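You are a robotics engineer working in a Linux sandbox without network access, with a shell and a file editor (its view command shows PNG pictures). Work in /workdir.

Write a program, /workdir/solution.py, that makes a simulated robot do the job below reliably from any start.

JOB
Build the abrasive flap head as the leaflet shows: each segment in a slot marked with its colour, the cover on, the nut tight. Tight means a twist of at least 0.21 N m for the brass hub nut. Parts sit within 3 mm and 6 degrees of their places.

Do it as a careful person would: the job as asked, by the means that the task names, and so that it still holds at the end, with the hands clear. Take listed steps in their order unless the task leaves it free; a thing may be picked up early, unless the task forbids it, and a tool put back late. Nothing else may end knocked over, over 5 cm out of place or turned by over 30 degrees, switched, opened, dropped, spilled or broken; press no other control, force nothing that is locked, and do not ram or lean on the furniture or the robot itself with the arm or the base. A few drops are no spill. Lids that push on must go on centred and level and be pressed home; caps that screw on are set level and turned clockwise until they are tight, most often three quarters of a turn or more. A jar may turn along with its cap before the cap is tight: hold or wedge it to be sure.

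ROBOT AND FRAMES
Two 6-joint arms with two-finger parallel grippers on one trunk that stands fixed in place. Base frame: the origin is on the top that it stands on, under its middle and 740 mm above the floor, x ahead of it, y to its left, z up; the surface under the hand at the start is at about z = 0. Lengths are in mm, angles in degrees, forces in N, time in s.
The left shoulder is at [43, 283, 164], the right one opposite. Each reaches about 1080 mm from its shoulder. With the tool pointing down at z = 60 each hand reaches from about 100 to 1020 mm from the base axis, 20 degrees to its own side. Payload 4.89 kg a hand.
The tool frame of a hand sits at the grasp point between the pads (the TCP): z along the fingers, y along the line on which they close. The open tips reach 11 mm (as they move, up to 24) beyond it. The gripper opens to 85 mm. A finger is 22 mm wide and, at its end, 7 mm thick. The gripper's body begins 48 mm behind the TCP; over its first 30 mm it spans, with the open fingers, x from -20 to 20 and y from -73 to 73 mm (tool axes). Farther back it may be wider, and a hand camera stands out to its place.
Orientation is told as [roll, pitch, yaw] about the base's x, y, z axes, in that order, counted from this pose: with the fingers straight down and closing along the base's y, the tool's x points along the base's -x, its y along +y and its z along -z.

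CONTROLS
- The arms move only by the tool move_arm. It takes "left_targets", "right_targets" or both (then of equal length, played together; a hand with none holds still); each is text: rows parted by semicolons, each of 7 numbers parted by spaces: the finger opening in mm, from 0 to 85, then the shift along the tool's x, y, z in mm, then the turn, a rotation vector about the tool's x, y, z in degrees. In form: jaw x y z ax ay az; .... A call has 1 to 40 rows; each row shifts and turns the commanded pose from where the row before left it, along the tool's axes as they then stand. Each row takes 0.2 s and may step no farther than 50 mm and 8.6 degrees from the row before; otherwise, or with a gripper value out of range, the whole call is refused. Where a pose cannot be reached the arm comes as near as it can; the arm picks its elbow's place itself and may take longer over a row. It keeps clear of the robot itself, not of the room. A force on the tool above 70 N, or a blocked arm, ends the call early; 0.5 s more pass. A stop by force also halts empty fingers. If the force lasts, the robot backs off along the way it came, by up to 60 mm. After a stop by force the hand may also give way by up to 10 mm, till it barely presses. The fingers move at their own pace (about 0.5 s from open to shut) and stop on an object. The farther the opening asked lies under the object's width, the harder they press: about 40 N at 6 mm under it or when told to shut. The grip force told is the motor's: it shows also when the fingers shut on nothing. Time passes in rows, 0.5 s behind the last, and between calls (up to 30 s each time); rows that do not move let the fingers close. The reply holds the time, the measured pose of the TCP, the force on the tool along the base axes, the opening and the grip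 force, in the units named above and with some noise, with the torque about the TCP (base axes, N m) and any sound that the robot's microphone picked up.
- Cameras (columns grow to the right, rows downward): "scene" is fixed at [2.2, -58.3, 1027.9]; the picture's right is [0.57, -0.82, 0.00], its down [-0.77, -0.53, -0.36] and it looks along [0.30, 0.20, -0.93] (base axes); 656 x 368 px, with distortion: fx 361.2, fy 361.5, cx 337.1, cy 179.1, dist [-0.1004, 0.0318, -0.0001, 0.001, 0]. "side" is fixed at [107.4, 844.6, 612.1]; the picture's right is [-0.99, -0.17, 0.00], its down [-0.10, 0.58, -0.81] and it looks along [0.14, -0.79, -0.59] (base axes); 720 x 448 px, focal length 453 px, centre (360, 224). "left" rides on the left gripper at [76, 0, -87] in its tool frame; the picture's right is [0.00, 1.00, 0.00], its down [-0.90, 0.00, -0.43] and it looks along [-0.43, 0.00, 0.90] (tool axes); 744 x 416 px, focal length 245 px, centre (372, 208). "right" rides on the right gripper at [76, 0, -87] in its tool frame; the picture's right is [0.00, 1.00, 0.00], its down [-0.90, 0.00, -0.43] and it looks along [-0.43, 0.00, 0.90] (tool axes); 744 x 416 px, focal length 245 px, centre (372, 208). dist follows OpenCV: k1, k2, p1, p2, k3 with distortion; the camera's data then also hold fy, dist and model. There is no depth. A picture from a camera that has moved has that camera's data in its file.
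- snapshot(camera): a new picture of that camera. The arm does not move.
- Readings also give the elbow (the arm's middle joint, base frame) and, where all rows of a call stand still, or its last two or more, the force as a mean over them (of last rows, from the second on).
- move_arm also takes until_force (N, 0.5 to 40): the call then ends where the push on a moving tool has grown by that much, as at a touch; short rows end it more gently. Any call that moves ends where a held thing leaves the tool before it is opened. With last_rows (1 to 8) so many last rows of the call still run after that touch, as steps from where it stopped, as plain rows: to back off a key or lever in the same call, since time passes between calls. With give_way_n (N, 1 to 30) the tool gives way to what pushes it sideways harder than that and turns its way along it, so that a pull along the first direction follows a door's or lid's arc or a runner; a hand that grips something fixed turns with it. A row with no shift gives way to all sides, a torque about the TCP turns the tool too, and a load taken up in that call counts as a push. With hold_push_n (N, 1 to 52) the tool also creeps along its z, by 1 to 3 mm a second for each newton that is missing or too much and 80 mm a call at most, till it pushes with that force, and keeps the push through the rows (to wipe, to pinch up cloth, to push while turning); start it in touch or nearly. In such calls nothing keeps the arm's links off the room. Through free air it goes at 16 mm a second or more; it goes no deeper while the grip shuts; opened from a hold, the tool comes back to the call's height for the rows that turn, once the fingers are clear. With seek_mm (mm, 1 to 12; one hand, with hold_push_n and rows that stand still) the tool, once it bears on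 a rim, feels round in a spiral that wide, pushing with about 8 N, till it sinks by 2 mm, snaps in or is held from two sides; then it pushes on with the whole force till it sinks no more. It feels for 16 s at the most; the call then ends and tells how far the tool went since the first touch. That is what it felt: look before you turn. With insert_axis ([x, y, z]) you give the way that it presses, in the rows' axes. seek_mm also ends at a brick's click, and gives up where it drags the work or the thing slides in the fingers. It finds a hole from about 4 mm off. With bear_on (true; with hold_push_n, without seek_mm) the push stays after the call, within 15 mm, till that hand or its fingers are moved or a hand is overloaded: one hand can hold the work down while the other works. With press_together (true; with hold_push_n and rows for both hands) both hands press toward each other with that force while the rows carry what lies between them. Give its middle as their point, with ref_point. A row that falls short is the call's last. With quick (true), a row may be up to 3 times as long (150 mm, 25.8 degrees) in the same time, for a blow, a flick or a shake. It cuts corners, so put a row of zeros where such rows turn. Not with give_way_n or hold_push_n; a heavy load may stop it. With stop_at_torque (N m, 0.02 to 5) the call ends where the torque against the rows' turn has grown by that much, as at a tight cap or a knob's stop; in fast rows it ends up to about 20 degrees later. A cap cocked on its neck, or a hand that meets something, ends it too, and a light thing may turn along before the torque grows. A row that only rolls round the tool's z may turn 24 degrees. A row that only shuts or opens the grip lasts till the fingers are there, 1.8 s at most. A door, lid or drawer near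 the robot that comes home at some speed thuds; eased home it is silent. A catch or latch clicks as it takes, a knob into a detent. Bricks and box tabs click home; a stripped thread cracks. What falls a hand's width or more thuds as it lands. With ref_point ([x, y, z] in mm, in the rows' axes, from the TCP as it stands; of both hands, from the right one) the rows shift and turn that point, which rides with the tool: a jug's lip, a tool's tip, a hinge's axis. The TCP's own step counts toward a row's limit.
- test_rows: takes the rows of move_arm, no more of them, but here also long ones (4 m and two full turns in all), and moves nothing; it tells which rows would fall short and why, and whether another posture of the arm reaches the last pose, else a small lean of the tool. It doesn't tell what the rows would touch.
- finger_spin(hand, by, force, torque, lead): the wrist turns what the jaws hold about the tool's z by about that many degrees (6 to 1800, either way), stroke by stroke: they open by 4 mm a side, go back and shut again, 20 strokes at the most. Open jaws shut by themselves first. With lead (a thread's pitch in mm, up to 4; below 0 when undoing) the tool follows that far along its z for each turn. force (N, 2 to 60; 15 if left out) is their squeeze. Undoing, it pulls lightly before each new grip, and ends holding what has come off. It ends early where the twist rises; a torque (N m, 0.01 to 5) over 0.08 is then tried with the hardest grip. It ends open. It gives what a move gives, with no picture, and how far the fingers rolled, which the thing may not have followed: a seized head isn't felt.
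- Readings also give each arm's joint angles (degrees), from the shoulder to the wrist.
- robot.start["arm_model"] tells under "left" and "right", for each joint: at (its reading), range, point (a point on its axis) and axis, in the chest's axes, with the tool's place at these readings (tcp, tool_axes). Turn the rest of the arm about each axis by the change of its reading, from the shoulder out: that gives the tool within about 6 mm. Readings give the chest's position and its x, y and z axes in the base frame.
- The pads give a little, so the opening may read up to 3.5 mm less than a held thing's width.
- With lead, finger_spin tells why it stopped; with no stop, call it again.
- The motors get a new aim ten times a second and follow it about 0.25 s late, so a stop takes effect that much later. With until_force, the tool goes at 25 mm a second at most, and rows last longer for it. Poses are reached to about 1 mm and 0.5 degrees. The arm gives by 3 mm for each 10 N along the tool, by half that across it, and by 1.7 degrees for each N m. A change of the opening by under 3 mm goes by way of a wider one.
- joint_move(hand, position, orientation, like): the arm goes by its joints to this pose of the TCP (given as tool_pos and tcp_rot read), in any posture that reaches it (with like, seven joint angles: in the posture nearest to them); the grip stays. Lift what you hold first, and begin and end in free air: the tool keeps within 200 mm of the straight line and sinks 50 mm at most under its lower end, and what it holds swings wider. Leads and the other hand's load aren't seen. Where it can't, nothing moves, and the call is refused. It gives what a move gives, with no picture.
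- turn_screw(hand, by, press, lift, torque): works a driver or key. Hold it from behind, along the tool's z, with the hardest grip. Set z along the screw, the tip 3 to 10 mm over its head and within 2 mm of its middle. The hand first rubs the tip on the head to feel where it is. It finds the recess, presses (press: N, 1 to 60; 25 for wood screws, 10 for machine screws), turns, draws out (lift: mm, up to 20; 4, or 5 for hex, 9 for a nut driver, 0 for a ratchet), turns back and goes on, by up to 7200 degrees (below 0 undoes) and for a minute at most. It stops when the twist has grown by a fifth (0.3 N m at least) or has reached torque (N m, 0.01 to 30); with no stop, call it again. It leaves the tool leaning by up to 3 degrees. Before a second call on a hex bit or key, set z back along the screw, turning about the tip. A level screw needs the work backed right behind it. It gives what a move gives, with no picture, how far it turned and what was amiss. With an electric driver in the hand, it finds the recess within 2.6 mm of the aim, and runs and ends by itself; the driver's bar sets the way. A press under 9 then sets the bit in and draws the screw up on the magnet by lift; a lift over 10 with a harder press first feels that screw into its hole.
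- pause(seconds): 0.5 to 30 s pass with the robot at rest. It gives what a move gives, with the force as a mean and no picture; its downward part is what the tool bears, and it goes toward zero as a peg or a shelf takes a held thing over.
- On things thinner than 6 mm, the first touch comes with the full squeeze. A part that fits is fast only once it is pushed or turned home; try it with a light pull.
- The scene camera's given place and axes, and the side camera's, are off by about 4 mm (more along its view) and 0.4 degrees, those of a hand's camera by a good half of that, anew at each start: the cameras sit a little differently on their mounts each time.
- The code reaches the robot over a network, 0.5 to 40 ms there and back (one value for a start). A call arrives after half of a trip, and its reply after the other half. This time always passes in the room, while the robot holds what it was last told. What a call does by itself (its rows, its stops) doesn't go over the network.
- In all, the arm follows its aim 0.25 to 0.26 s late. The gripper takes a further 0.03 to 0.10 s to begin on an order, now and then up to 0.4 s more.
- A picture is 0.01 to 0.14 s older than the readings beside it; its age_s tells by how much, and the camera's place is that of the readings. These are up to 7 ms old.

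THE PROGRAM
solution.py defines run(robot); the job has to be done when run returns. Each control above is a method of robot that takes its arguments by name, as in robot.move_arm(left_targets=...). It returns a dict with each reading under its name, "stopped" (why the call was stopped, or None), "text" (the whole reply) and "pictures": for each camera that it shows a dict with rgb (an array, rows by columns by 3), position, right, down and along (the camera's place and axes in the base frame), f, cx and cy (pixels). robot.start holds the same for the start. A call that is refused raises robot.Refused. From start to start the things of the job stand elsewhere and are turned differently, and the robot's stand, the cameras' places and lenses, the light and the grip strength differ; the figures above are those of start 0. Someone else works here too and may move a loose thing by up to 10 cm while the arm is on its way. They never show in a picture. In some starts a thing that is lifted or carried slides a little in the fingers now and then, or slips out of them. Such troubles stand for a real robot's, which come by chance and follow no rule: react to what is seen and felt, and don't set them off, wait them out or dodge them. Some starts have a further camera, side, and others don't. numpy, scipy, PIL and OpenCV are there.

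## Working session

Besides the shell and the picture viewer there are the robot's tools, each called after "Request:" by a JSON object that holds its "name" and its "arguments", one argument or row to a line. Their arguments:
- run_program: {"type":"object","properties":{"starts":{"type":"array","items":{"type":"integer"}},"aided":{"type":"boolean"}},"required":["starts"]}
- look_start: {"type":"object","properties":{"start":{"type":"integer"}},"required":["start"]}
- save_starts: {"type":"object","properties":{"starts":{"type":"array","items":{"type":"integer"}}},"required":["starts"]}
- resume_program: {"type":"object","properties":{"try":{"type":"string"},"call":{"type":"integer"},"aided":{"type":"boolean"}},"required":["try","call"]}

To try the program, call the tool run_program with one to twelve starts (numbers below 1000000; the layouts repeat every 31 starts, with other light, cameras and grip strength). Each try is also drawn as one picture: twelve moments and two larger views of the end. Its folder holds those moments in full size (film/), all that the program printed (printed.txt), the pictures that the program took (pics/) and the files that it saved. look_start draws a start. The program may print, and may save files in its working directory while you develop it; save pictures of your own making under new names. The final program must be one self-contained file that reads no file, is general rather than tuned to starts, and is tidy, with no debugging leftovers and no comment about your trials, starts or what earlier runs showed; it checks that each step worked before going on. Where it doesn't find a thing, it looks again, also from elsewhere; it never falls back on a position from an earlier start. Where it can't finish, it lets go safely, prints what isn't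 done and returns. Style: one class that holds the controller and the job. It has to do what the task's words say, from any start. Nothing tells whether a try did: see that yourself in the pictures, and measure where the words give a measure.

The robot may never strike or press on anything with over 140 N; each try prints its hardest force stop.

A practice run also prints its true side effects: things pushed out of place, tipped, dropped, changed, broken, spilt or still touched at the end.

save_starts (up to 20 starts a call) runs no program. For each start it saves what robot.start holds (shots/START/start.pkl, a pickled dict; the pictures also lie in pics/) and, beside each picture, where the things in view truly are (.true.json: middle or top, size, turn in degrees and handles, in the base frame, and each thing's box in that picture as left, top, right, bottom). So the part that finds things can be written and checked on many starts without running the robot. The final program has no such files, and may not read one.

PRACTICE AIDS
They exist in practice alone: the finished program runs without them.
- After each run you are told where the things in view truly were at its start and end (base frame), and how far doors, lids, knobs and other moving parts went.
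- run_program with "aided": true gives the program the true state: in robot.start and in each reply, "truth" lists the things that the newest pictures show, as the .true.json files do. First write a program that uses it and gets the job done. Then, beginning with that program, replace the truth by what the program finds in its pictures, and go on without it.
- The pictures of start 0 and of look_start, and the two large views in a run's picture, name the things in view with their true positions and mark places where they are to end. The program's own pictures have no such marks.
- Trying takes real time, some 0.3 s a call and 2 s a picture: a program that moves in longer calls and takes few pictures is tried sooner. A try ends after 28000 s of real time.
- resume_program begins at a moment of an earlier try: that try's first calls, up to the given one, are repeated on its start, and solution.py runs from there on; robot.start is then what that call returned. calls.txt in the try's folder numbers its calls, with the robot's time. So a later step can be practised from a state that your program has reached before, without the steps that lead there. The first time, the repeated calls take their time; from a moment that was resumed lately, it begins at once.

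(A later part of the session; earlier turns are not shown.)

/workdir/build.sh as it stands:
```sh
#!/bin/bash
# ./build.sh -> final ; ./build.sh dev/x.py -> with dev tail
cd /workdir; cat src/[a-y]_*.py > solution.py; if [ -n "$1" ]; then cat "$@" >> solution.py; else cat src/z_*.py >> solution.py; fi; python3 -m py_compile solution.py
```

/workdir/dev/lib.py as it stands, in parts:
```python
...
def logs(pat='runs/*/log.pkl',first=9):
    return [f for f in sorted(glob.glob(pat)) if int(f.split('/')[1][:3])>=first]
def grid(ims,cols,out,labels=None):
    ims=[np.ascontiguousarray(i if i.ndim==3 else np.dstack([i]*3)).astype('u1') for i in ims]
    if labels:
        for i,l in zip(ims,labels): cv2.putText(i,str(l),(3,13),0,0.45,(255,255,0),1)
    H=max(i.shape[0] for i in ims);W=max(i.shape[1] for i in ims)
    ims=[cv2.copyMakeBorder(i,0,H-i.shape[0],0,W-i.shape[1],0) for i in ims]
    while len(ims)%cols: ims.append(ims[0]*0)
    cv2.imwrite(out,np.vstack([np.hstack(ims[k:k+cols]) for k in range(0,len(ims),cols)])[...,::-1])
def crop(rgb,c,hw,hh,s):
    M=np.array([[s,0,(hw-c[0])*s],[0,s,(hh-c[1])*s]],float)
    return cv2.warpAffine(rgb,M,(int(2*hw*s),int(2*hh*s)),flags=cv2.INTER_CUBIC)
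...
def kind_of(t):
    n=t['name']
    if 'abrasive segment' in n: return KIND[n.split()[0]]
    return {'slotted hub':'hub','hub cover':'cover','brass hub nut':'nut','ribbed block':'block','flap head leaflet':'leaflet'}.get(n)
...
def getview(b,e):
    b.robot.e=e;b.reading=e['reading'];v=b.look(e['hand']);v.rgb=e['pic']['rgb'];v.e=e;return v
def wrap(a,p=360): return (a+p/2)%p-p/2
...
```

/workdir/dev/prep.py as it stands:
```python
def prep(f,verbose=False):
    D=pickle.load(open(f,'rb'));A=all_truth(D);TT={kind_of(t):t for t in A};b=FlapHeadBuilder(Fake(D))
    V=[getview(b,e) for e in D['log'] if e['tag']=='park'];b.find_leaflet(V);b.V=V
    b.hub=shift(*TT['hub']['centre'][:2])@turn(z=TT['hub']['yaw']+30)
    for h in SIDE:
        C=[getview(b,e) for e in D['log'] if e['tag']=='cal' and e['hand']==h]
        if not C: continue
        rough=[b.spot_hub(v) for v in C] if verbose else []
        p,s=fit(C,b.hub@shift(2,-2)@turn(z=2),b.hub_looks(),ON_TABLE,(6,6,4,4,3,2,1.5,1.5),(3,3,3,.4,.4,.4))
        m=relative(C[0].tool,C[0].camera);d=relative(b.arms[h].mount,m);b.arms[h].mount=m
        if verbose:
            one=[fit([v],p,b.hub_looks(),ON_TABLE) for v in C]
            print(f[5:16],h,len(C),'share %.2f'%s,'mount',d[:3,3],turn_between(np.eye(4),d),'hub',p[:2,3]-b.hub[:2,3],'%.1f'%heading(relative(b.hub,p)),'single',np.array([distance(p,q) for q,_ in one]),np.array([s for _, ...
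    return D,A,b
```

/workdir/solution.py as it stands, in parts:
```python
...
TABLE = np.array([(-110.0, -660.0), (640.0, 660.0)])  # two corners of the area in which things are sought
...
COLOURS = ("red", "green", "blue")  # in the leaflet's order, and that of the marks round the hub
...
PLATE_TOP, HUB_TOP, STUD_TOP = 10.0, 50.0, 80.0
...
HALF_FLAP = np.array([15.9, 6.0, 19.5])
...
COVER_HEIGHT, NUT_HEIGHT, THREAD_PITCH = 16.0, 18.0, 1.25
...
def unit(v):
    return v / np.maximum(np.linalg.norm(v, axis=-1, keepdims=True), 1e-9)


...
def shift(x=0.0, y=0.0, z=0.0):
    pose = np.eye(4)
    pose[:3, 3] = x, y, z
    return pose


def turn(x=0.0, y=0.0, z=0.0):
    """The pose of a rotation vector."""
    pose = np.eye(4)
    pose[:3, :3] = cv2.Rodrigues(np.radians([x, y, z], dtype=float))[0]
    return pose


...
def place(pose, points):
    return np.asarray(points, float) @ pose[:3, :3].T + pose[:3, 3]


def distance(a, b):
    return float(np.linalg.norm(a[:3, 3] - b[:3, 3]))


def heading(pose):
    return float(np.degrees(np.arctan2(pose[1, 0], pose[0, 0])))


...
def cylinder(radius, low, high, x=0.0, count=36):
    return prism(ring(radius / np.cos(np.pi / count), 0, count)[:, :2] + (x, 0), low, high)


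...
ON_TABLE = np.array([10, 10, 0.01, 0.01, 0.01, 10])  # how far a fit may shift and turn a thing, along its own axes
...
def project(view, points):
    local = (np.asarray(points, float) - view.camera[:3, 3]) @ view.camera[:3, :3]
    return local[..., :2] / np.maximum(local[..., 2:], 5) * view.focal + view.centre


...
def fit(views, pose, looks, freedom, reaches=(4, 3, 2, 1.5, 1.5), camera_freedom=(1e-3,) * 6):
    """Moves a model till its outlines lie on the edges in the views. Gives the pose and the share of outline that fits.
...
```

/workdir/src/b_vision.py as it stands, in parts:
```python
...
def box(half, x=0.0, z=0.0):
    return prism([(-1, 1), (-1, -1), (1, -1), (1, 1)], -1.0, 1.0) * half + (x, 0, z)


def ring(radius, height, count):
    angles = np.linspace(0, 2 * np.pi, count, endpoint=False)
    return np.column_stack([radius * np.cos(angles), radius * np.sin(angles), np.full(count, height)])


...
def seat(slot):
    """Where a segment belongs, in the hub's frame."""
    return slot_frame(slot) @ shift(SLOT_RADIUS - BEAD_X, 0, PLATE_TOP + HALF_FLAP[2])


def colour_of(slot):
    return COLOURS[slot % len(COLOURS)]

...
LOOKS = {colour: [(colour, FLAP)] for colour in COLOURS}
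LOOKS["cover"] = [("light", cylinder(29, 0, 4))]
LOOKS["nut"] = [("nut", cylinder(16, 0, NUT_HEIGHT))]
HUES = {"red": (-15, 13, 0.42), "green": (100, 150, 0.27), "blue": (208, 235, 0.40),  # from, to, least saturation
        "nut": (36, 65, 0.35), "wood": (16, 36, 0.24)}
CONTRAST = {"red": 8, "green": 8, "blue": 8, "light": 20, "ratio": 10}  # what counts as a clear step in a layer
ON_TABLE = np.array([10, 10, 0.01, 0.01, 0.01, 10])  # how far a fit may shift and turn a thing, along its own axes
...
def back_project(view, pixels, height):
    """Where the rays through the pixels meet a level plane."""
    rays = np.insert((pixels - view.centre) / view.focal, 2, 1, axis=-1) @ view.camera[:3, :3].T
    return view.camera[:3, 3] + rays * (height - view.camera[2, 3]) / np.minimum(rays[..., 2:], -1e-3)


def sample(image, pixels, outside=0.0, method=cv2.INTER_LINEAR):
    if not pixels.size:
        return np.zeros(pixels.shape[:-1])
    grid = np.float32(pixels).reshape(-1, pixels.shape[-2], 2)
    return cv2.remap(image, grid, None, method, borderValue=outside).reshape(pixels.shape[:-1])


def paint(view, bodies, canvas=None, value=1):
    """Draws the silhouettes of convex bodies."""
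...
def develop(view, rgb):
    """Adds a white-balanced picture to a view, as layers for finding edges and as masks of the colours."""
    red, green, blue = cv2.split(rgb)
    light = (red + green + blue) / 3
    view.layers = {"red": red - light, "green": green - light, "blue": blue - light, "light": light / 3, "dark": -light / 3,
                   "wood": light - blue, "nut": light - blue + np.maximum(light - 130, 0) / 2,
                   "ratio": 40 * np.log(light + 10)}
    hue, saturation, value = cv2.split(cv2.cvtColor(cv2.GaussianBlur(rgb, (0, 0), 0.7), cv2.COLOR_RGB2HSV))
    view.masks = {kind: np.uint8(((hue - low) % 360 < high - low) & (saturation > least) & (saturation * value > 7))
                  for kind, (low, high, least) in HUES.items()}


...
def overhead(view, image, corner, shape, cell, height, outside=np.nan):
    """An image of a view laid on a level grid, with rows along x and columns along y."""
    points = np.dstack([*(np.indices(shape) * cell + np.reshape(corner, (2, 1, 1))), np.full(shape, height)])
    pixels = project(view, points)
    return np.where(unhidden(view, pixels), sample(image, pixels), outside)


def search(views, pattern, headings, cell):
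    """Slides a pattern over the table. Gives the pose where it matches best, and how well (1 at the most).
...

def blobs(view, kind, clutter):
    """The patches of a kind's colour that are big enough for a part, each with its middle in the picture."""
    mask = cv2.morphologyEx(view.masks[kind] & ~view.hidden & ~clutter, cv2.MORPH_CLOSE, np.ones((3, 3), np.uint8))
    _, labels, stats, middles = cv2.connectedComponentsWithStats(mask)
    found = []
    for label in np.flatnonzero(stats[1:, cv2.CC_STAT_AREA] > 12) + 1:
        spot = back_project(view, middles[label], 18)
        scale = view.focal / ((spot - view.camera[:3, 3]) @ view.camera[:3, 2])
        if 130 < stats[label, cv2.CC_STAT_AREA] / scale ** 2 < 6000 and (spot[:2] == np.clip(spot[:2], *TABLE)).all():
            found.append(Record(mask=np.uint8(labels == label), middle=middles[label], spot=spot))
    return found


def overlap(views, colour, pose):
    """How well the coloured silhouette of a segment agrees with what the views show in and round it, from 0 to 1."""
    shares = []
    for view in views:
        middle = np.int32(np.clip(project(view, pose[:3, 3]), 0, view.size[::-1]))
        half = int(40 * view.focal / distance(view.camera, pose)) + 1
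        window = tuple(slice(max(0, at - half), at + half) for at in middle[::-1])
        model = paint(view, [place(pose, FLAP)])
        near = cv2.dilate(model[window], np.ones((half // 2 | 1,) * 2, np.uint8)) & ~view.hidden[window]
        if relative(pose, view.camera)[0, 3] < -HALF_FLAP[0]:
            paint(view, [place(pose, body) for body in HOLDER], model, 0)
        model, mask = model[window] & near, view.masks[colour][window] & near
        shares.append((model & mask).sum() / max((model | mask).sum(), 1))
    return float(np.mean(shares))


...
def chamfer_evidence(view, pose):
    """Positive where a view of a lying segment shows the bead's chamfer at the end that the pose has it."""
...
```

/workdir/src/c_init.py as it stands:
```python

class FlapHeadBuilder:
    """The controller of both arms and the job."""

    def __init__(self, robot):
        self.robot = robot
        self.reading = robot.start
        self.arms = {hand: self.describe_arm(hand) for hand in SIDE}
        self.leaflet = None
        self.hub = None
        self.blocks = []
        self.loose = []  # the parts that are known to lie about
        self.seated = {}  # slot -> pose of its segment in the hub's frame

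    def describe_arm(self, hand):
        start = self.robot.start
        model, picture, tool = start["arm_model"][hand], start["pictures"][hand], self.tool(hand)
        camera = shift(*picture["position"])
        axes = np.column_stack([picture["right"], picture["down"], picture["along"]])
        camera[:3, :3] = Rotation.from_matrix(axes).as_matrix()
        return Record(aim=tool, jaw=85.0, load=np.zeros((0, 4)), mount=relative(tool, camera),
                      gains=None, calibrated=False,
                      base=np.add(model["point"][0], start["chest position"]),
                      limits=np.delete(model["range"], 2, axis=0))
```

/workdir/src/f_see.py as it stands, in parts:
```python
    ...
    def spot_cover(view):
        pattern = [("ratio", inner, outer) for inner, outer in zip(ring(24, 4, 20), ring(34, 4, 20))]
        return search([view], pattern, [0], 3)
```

View /workdir/v/a.png

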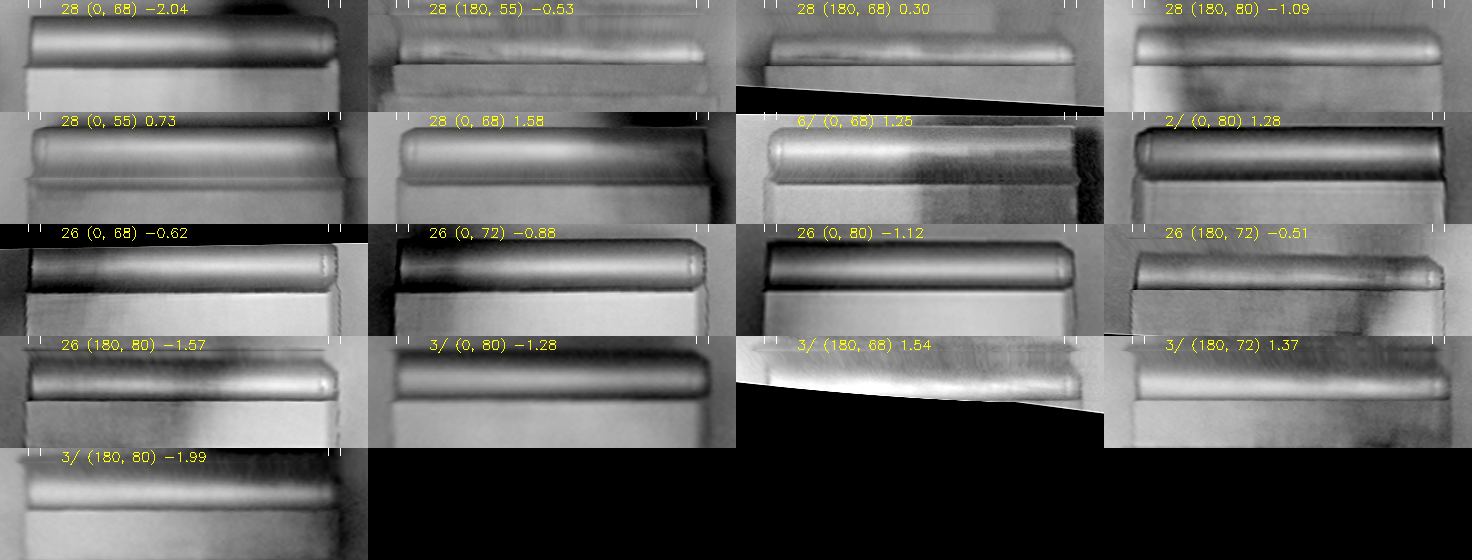

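```bash
cd /workdir && cat > /tmp/a.py <<'EOF'
exec(open('dev/lib.py').read())
from solution import *
exec(open('dev/prep.py').read())
ims=[];lb=[];R={}
for k,f in enumerate(logs()):
    D,A,b=prep(f)
    for e in D['log']:
        if e['tag'][0]!='pre': continue
        t=e['tag'][2];kd=kind_of(t)
        if kd in COLOURS: continue
        V=[getview(b,x) for x in D['log'] if x['tag'][:2]==('look',e['tag'][1])]+[getview(b,e)];T=shift(*t['centre'][:2])
        if k%3==0 and k<12:
            for v in V:
                s=v.focal/distance(v.camera,T)*(40 if kd=='cover' else 28);ims.append(cv2.resize(crop(v.rgb,project(v,T[:3,3]+[0,0,8]),s,s,4),(230,230)))
        for name,lay,r0,z0,rs in ((('disc','light',29,4,(28,28.5,29)),('hole','dark',4.6,16,(4.3,4.8,5.3,5.8))) if kd=='cover' else (('ntop','nut',16,18,(14.5,15,15.5,16)),('ntopl','light',16,18,(14.5,15,15.5,16)),('nhole','dark',4,18,(3.5,4,4.5,5)))):
            for r in rs:
                p,s=fit(V,T,[(lay,cylinder(r,z0,z0))],np.array([10,10,10,.001,.001,.001]),(3,2,1.5,1.5))
                q=[fit([v],p,[(lay,cylinder(r,z0,z0))],ON_TABLE,(2,1.5))[0] for v in V]
                R.setdefault((name,r),[]).append((p[2,3]+z0,s,max(distance(p,x) for x in q)))
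for k,v in R.items(): print(k,np.mean(v,0),np.std(v,0),np.min(v,0))
grid(ims,6,'v/a.png')
EOF
python3 /tmp/a.py
```

```text
('disc', 28) [4.72 0.96 0.37] [0.29 0.04 0.09] [4.11 0.89 0.25]
('disc', 28.5) [4.2  0.98 0.24] [0.29 0.01 0.1 ] [3.58 0.94 0.12]
('disc', 29) [3.85 0.99 0.24] [0.3  0.01 0.11] [3.25 0.96 0.13]
('hole', 4.3) [16.24  0.91  0.33] [0.3  0.09 0.31] [15.71  0.68  0.11]
('hole', 4.8) [15.94  0.86  0.29] [0.35 0.1  0.07] [15.27  0.64  0.22]
('hole', 5.3) [14.06  0.41  0.65] [1.12 0.06 0.4 ] [12.35  0.31  0.33]
('hole', 5.8) [12.55  0.3   0.62] [2.05 0.03 0.41] [10.22  0.22  0.21]
('ntop', 14.5) [19.87  0.69  0.83] [0.49 0.11 0.23] [19.01  0.52  0.32]
('ntop', 15) [18.37  0.86  0.4 ] [0.25 0.08 0.22] [17.97  0.69  0.11]
('ntop', 15.5) [17.82  0.92  0.38] [0.25 0.05 0.2 ] [17.53  0.77  0.05]
('ntop', 16) [17.31  0.89  0.43] [0.27 0.06 0.17] [16.89  0.77  0.16]
('ntopl', 14.5) [19.26  0.78  0.59] [0.53 0.12 0.27] [18.74  0.56  0.24]
('ntopl', 15) [18.43  0.87  0.36] [0.29 0.08 0.17] [18.1   0.71  0.15]
('ntopl', 15.5) [17.95  0.89  0.43] [0.25 0.06 0.18] [17.55  0.75  0.16]
('ntopl', 16) [17.18  0.78  0.59] [0.37 0.06 0.2 ] [16.54  0.69  0.23]
('nhole', 3.5) [19.79  0.56  0.73] [0.75 0.06 0.27] [18.54  0.49  0.34]
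('nhole', 4) [18.65  0.84  0.32] [0.42 0.08 0.19] [18.21  0.69  0.1 ]
('nhole', 4.5) [18.21  0.81  0.33] [0.41 0.12 0.2 ] [17.29  0.54  0.07]
('nhole', 5) [16.73  0.48  0.69] [0.96 0.09 0.34] [14.68  0.31  0.21]
```

View /workdir/v/a.png

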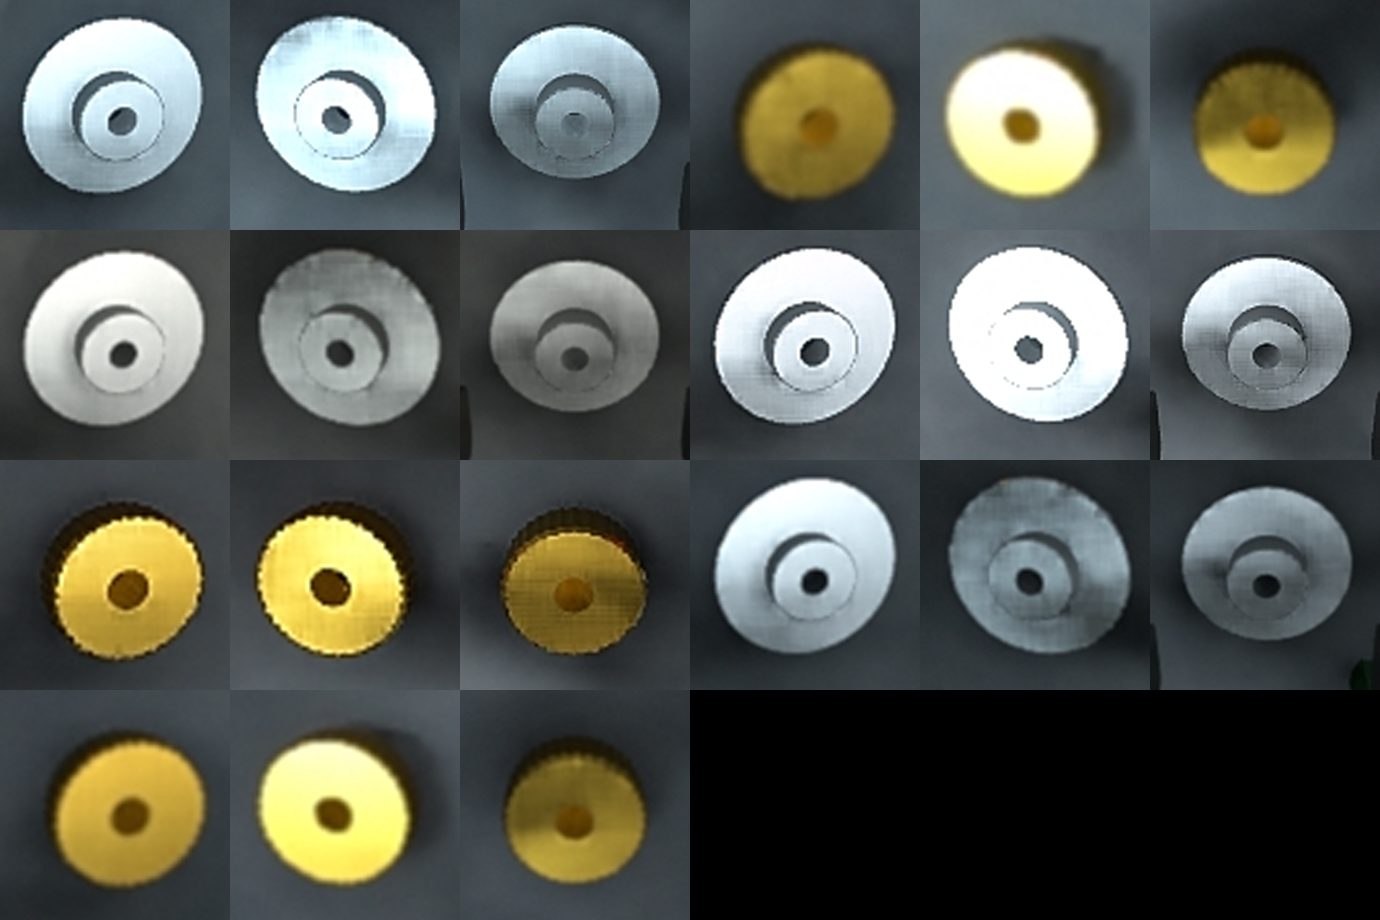

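```bash
cd /workdir
python3 - <<'EOF'
s=open('/workdir/src/b_vision.py').read()
s=s.replace('''[("light", cylinder(29, 0, 4))]''','''[("light", cylinder(28.8, 4, 4)), ("dark", cylinder(4.5, COVER_HEIGHT, COVER_HEIGHT, count=12))]''')
s=s.replace('''[("nut", cylinder(16, 0, NUT_HEIGHT))]''','''[("nut", cylinder(15.4, NUT_HEIGHT, NUT_HEIGHT)), ("dark", cylinder(4.3, NUT_HEIGHT, NUT_HEIGHT, count=12))]''')
a=s.index("def blobs(");b=s.index("def overlap(")
s=s[:a]+'''def patches(view, kind, clutter):
    """Roughly where on the table the view shows patches of a kind's colour that have the size of a part."""
    mask = cv2.morphologyEx(view.masks[kind] & ~view.hidden & ~clutter, cv2.MORPH_CLOSE, np.ones((3, 3), np.uint8))
    stats, middles = cv2.connectedComponentsWithStats(mask)[2:]
    spots = back_project(view, middles[1:], 18)
    areas = stats[1:, cv2.CC_STAT_AREA] * ((spots - view.camera[:3, 3]) @ view.camera[:3, 2] / view.focal) ** 2
    on_table = (spots[:, :2] == np.clip(spots[:, :2], *TABLE)).all(1)
    return [spots[i] for i in np.argsort(-areas) if on_table[i] and 150 < areas[i] < 6000]


'''+s[b:]
open('/workdir/src/b_vision.py','w').write(s)
EOF
cat >> src/f_see.py <<'EOF'
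    def hub_bodies(self):
        if self.hub is None:
            return []
        bodies = [cylinder(57, 0, PLATE_TOP), cylinder(33, 0, HUB_TOP + 5), cylinder(18, 0, STUD_TOP + 12 if self.covered else HUB_TOP)]
        return [place(self.hub, body) for body in bodies + [place(seat(slot), box(HALF_FLAP + 3)) for slot in self.seated]]

    def find_blocks(self, views):
        """Notes the wooden blocks, which the fingers have to keep clear of."""
        size = np.int32((TABLE[1] - TABLE[0]) / 2)
        votes = sum(overhead(view, view.masks["wood"] - np.float32(0.45), TABLE[0], size, 2, 12, 0) for view in views)
        wood = cv2.morphologyEx(np.uint8(votes > 0), cv2.MORPH_CLOSE, np.ones((5, 5), np.uint8))
        wood = cv2.morphologyEx(wood, cv2.MORPH_OPEN, np.ones((5, 5), np.uint8))
        self.blocks = []
        for contour in cv2.findContours(wood.T.copy(), cv2.RETR_EXTERNAL, cv2.CHAIN_APPROX_SIMPLE)[0]:
            middle, sides, angle = cv2.minAreaRect(np.float32(contour[:, 0] * 2 + TABLE[0]))
            if min(sides) > 45:
                pose = shift(*middle) @ turn(z=angle + 90 * np.argmax(sides))
                fits = [(*fit(views, pose, self.block_looks(length), ON_TABLE), length) for length in max(sides) + np.arange(-8, 9, 2)]
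                good = [option for option in fits if option[1] > max(share for _, share, _ in fits) - 0.03]
                self.blocks.append(Record(pose=good[len(good) // 2][0], length=good[len(good) // 2][2]))

    @staticmethod
    def block_looks(length):
        return [("wood", box((length / 2, 35, 0), z=12))]

    def note(self, view):
        """Brings the list of loose parts up to date where a view shows the table well."""
        clutter = paint(view, self.hub_bodies())
        blind = view.hidden | clutter

        def sight(spot):
            """0 where the spot cannot be seen, else the more, the closer and the steeper the view."""
            around = project(view, np.append(spot[:2], 18) + np.vstack([ring(22, 0, 8), ring(0, 0, 1)]))
            ray = view.camera[:3, 3] - spot
            return 0 if sample(blind, around, 1.0).any() else 1000 * unit(ray)[2] ** 3 / np.linalg.norm(ray)

        def same(part, kind, spot):
            return part.kind == kind and np.hypot(*(part.pose[:2, 3] - spot[:2])) < (22 if part.measured else 34)

        seen = [(kind, spot) for kind in COLOURS for spot in patches(view, kind, clutter)]
        wood = paint(view, [place(block.pose, box((block.length / 2, 35, 9), z=9)) for block in self.blocks], clutter.copy())
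        seen += [("nut", spot) for spot in patches(view, "nut", wood if self.searches < 2 else clutter)]
        cover, score = self.spot_cover(Record(**{**vars(view), "hidden": blind}))
        if score > 0.88:
            seen.append(("cover", cover[:3, 3]))
        self.loose = [part for part in self.loose if sight(part.pose[:3, 3]) < min(part.sight, 2)
                      or part.measured and any(same(part, *thing) for thing in seen)]
        for kind, spot in seen:
            if not any(same(part, kind, spot) for part in self.loose) and unit(view.camera[:3, 3] - spot)[2] > 0.6:
                self.loose.append(Record(kind=kind, pose=shift(*spot[:2]), measured=False, sight=max(sight(spot), 0.1)))

EOF
python3 - <<'EOF'
s=open('/workdir/src/c_init.py').read()
s=s.replace("hub's frame\n\n","hub's frame\n        self.covered = False\n        self.searches = 0  # how often the table has been searched for the part that is needed next\n        self.failed = []  # tool poses from which a look or a grasp has not worked\n\n")
open('/workdir/src/c_init.py','w').write(s)
EOF
./build.sh dev/none.py
cat > /tmp/a.py <<'EOF'
exec(open('dev/lib.py').read())
from solution import *
exec(open('dev/prep.py').read())
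def cmp(b,A):
    o=[];used=set();mx=0
    for t in A:
        kd=kind_of(t)
        if kd in('hub','block','leaflet'): continue
        c=[(np.hypot(*(p.pose[:2,3]-t['centre'][:2])),i) for i,p in enumerate(b.loose) if p.kind==kd and i not in used]
        if not c or min(c)[0]>35: o.append(('MISS',kd,t['centre']))
        else: used.add(min(c)[1]);mx=max(mx,min(c)[0])
    return o+[('FALSE',p.kind,p.pose[:2,3].round().tolist()) for i,p in enumerate(b.loose) if i not in used],mx
for k,f in enumerate(logs()):
    D,A,b=prep(f)
    V=b.V+[getview(b,e) for e in D['log'] if e['tag']=='survey'];t0=time.time()
    b.find_blocks(V);o=[]
    for bl in b.blocks:
        t=min((t for t in A if kind_of(t)=='block'),key=lambda t:np.hypot(*(bl.pose[:2,3]-t['centre'][:2])))
        o.append(np.r_[bl.pose[:2,3]-t['centre'][:2],wrap(heading(bl.pose)-t['yaw'],180),bl.length-t['size'][0]].round(1).tolist())
    for v in V: b.note(v)
    r,mx=cmp(b,A);print(f[5:16],o,r,'%.0f t %.1f'%(mx,time.time()-t0))
    for e in D['log']:
        if e['tag']=='cal' or e['tag'][0]=='look':
            b.note(getview(b,e));r2,mx=cmp(b,A)
            if r2!=r: print('     ',e['tag'][:2],r2)
            r=r2
EOF
python3 /tmp/a.py
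```

```text
009_start28 [[1.4, -2.0, -0.2, 1.1], [-0.1, 0.7, -0.1, 4.0]] [] 14 t 0.3
009_start6/ [[-0.2, -1.2, 0.0, 2.0], [-0.6, 1.8, -0.1, 5.8]] [('FALSE', 'green', [240.0, 543.0])] 14 t 0.3
      ('look', 5) [('FALSE', 'green', [240.0, 543.0]), ('FALSE', 'green', [319.0, 547.0]), ('FALSE', 'green', [425.0, 550.0])]
013_start0/ [[0.7, -0.8, -0.1, 0.0], [-0.3, -1.3, 0.0, -0.0]] [] 10 t 0.4
      ('look', 5) [('FALSE', 'green', [265.0, 642.0])]
013_start1/ [[0.8, -1.8, -0.3, 2.0], [0.9, -0.6, 0.4, 4.4]] [('FALSE', 'green', [259.0, 635.0]), ('FALSE', 'green', [414.0, 635.0]), ('FALSE', 'green', [146.0, 635.0]), ('FALSE', 'green', [352.0, 637.0])] 13 t 0.4
      ('look', 3) [('FALSE', 'green', [259.0, 635.0]), ('FALSE', 'green', [146.0, 635.0]), ('FALSE', 'green', [352.0, 637.0])]
013_start12 [[-0.5, 0.0, 0.5, 0.7], [-0.4, 1.3, 0.2, 4.0]] [('MISS', 'nut', [206.0, -57.0, 9.0]), ('FALSE', 'green', [263.0, 543.0]), ('FALSE', 'green', [189.0, 543.0]), ('FALSE', 'green', [145.0, 545.0])] 13 t 0.4
      ca [('FALSE', 'green', [263.0, 543.0]), ('FALSE', 'green', [189.0, 543.0]), ('FALSE', 'green', [145.0, 545.0])]
      ca [('FALSE', 'green', [263.0, 543.0]), ('FALSE', 'green', [189.0, 543.0]), ('FALSE', 'green', [145.0, 545.0]), ('FALSE', 'red', [199.0, -137.0])]
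      ca [('FALSE', 'green', [263.0, 543.0]), ('FALSE', 'green', [189.0, 543.0]), ('FALSE', 'green', [145.0, 545.0])]
      ('look', 4) [('MISS', 'nut', [206.0, -57.0, 9.0]), ('FALSE', 'green', [263.0, 543.0]), ('FALSE', 'green', [189.0, 543.0]), ('FALSE', 'green', [145.0, 545.0])]
      ('look', 4) [('FALSE', 'green', [263.0, 543.0]), ('FALSE', 'green', [189.0, 543.0]), ('FALSE', 'green', [145.0, 545.0])]
013_start13 [[-0.2, -0.6, 0.2, 2.0], [0.7, 0.3, -0.1, 3.3]] [('MISS', 'nut', [139.0, -58.0, 9.0]), ('FALSE', 'green', [234.0, 543.0])] 14 t 0.4
      ca [('FALSE', 'green', [234.0, 543.0])]
      ('look', 3) [('FALSE', 'green', [234.0, 543.0]), ('FALSE', 'red', [324.0, -26.0])]
      ('look', 4) [('FALSE', 'green', [234.0, 543.0])]
      ('look', 5) [('FALSE', 'green', [234.0, 543.0]), ('FALSE', 'green', [296.0, 527.0])]
013_start17 [[0.5, -0.5, -0.4, 0.4], [0.9, 2.2, 0.5, 6.0]] [('MISS', 'nut', [268.0, -221.0, 9.0]), ('FALSE', 'green', [172.0, 546.0]), ('FALSE', 'green', [242.0, 545.0])] 16 t 0.4
      ca [('FALSE', 'green', [172.0, 546.0]), ('FALSE', 'green', [242.0, 545.0])]
      ('look', 6) [('FALSE', 'green', [172.0, 546.0]), ('FALSE', 'green', [313.0, 539.0])]
013_start18 [[0.1, -3.8, 0.1, 8.0], [0.4, 0.4, 0.0, 0.0]] [] 16 t 0.4
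013_start2/ [[-0.4, 0.1, -0.2, 2.2], [-0.3, 2.2, 0.0, 8.2]] [('FALSE', 'green', [250.0, 541.0])] 11 t 0.4
      ('look', 5) [('FALSE', 'green', [250.0, 541.0]), ('FALSE', 'green', [314.0, 535.0])]
      ('look', 6) [('FALSE', 'green', [224.0, 544.0])]
013_start21 [[2.0, 0.5, -0.3, 2.0], [-0.9, 0.3, -0.1, 0.4]] [] 12 t 0.4
013_start22 [[1.1, -0.9, -0.2, 2.0], [-0.7, -0.6, -0.2, 2.0]] [] 15 t 0.4
013_start26 [[1.8, 2.3, 0.3, 7.0], [-0.0, -1.0, 0.1, 0.0]] [('FALSE', 'green', [521.0, 567.0]), ('FALSE', 'green', [240.0, 542.0])] 15 t 0.4
013_start3/ [[0.1, -0.6, 0.2, -0.9], [-0.8, 2.8, 0.1, 6.0]] [('FALSE', 'green', [604.0, 651.0]), ('FALSE', 'green', [211.0, 634.0]), ('FALSE', 'green', [355.0, 635.0])] 15 t 0.4
013_start7/ [[0.5, -0.6, 0.0, 0.0], [-0.5, -0.1, 0.0, 0.7]] [('FALSE', 'green', [269.0, 591.0])] 16 t 0.4
      ('look', 5) [('FALSE', 'green', [260.0, 585.0])]
```

```bash
cd /workdir && python3 - <<'EOF'
s=open('/workdir/src/b_vision.py').read()
s=s.replace('''"green": (100, 150, 0.27)''','''"green": (100, 140, 0.3)''').replace('''"nut": (36, 65, 0.35), "wood"''','''"wood"''')
s=s.replace('''    light = (red + green + blue) / 3
''','''    light, yellow = (red + green + blue) / 3, np.maximum(np.minimum(red, green) - blue, 0)
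''').replace('''"wood": light - blue, "nut": light - blue + np.maximum(light - 130, 0) / 2,
                   "ratio"''','''"wood": yellow, "nut": (yellow + np.maximum(light - 110, 0)) / 2, "ratio"''').replace('"light": 20, "ratio": 10}','"light": 20, "ratio": 10, "nut": 14}')
open('/workdir/src/b_vision.py','w').write(s)
s=open('/workdir/src/f_see.py').read()
a=s.index("    @staticmethod\n    def spot_cover");b=s.index("    def hub_bodies")
s=s[:a]+s[b:]
a=s.index("        wood = paint(view, [place(block.pose");b=s.index("        self.loose = [part for part in self.loose if sight")
s=s[:a]+'''        for kind, layer, radius, height in (("cover", "ratio", 29, 4), ("nut", "nut", 15.5, NUT_HEIGHT)):
            pattern = [(layer, *pair) for pair in zip(ring(radius - 5, height, 16), ring(radius + 6, height, 16))]
            pose, score = search([Record(**{**vars(view), "hidden": blind})], pattern, [0], 3)
            if score > 0.88:
                seen.append((kind, pose[:3, 3]))
'''+s[b:]
s=s.replace("np.arange(-8, 9, 2)","np.arange(-14, 5, 2)")
open('/workdir/src/f_see.py','w').write(s)
EOF
./build.sh dev/none.py; cp /tmp/a.py dev/t_note.py; python3 dev/t_note.py
```

```text
009_start28 [[1.4, -1.7, -0.3, -0.9], [-0.2, -1.3, -0.2, -2.0]] [] 14 t 0.4
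009_start6/ [[-0.3, -1.5, 0.1, 2.0], [-0.4, 0.9, -0.0, 3.8]] [] 14 t 0.3
013_start0/ [[0.8, -1.2, -0.0, 0.0], [-0.3, -1.3, 0.0, -0.0]] [] 10 t 0.5
013_start1/ [[0.9, -1.8, -0.3, 2.0], [0.8, -0.2, 0.4, 4.4]] [] 13 t 0.5
013_start12 [[-0.5, 0.2, 0.5, 2.7], [-0.4, 1.1, 0.1, 4.0]] [] 13 t 0.5
      ca [('FALSE', 'red', [199.0, -137.0])]
      ca []
013_start13 [[-0.2, -0.6, 0.2, 2.0], [0.5, 0.2, -0.2, 1.3]] [] 14 t 0.5
      ('look', 3) [('FALSE', 'red', [324.0, -26.0])]
      ('look', 4) []
013_start17 [[0.5, -0.5, -0.4, 0.4], [0.9, 2.2, 0.4, 6.0]] [] 16 t 0.5
013_start18 [[0.2, 0.4, 0.1, 2.0], [0.4, 0.3, -0.0, 0.0]] [] 16 t 0.5
013_start2/ [[-0.2, 0.2, -0.3, 2.2], [-0.6, -0.3, -0.0, 2.2]] [('FALSE', 'green', [266.0, 549.0])] 11 t 0.5
      ('look', 6) []
013_start21 [[2.0, 0.5, -0.3, 2.0], [-1.0, 0.4, -0.1, 0.4]] [] 12 t 0.5
      ('look', 1) [('FALSE', 'nut', [283.0, -99.0])]
      ('look', 1) []
013_start22 [[1.1, -1.0, -0.2, 2.0], [-0.7, -0.6, -0.2, 2.0]] [] 15 t 0.5
013_start26 [[1.7, 2.4, 0.3, 7.0], [-0.0, -0.9, 0.1, 0.0]] [] 15 t 0.5
013_start3/ [[0.1, -0.5, 0.3, -0.9], [-0.7, -0.5, 0.0, 2.0]] [] 15 t 0.4
013_start7/ [[0.5, -0.6, 0.0, 0.0], [-0.4, -0.1, -0.0, 0.7]] [] 16 t 0.4
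```

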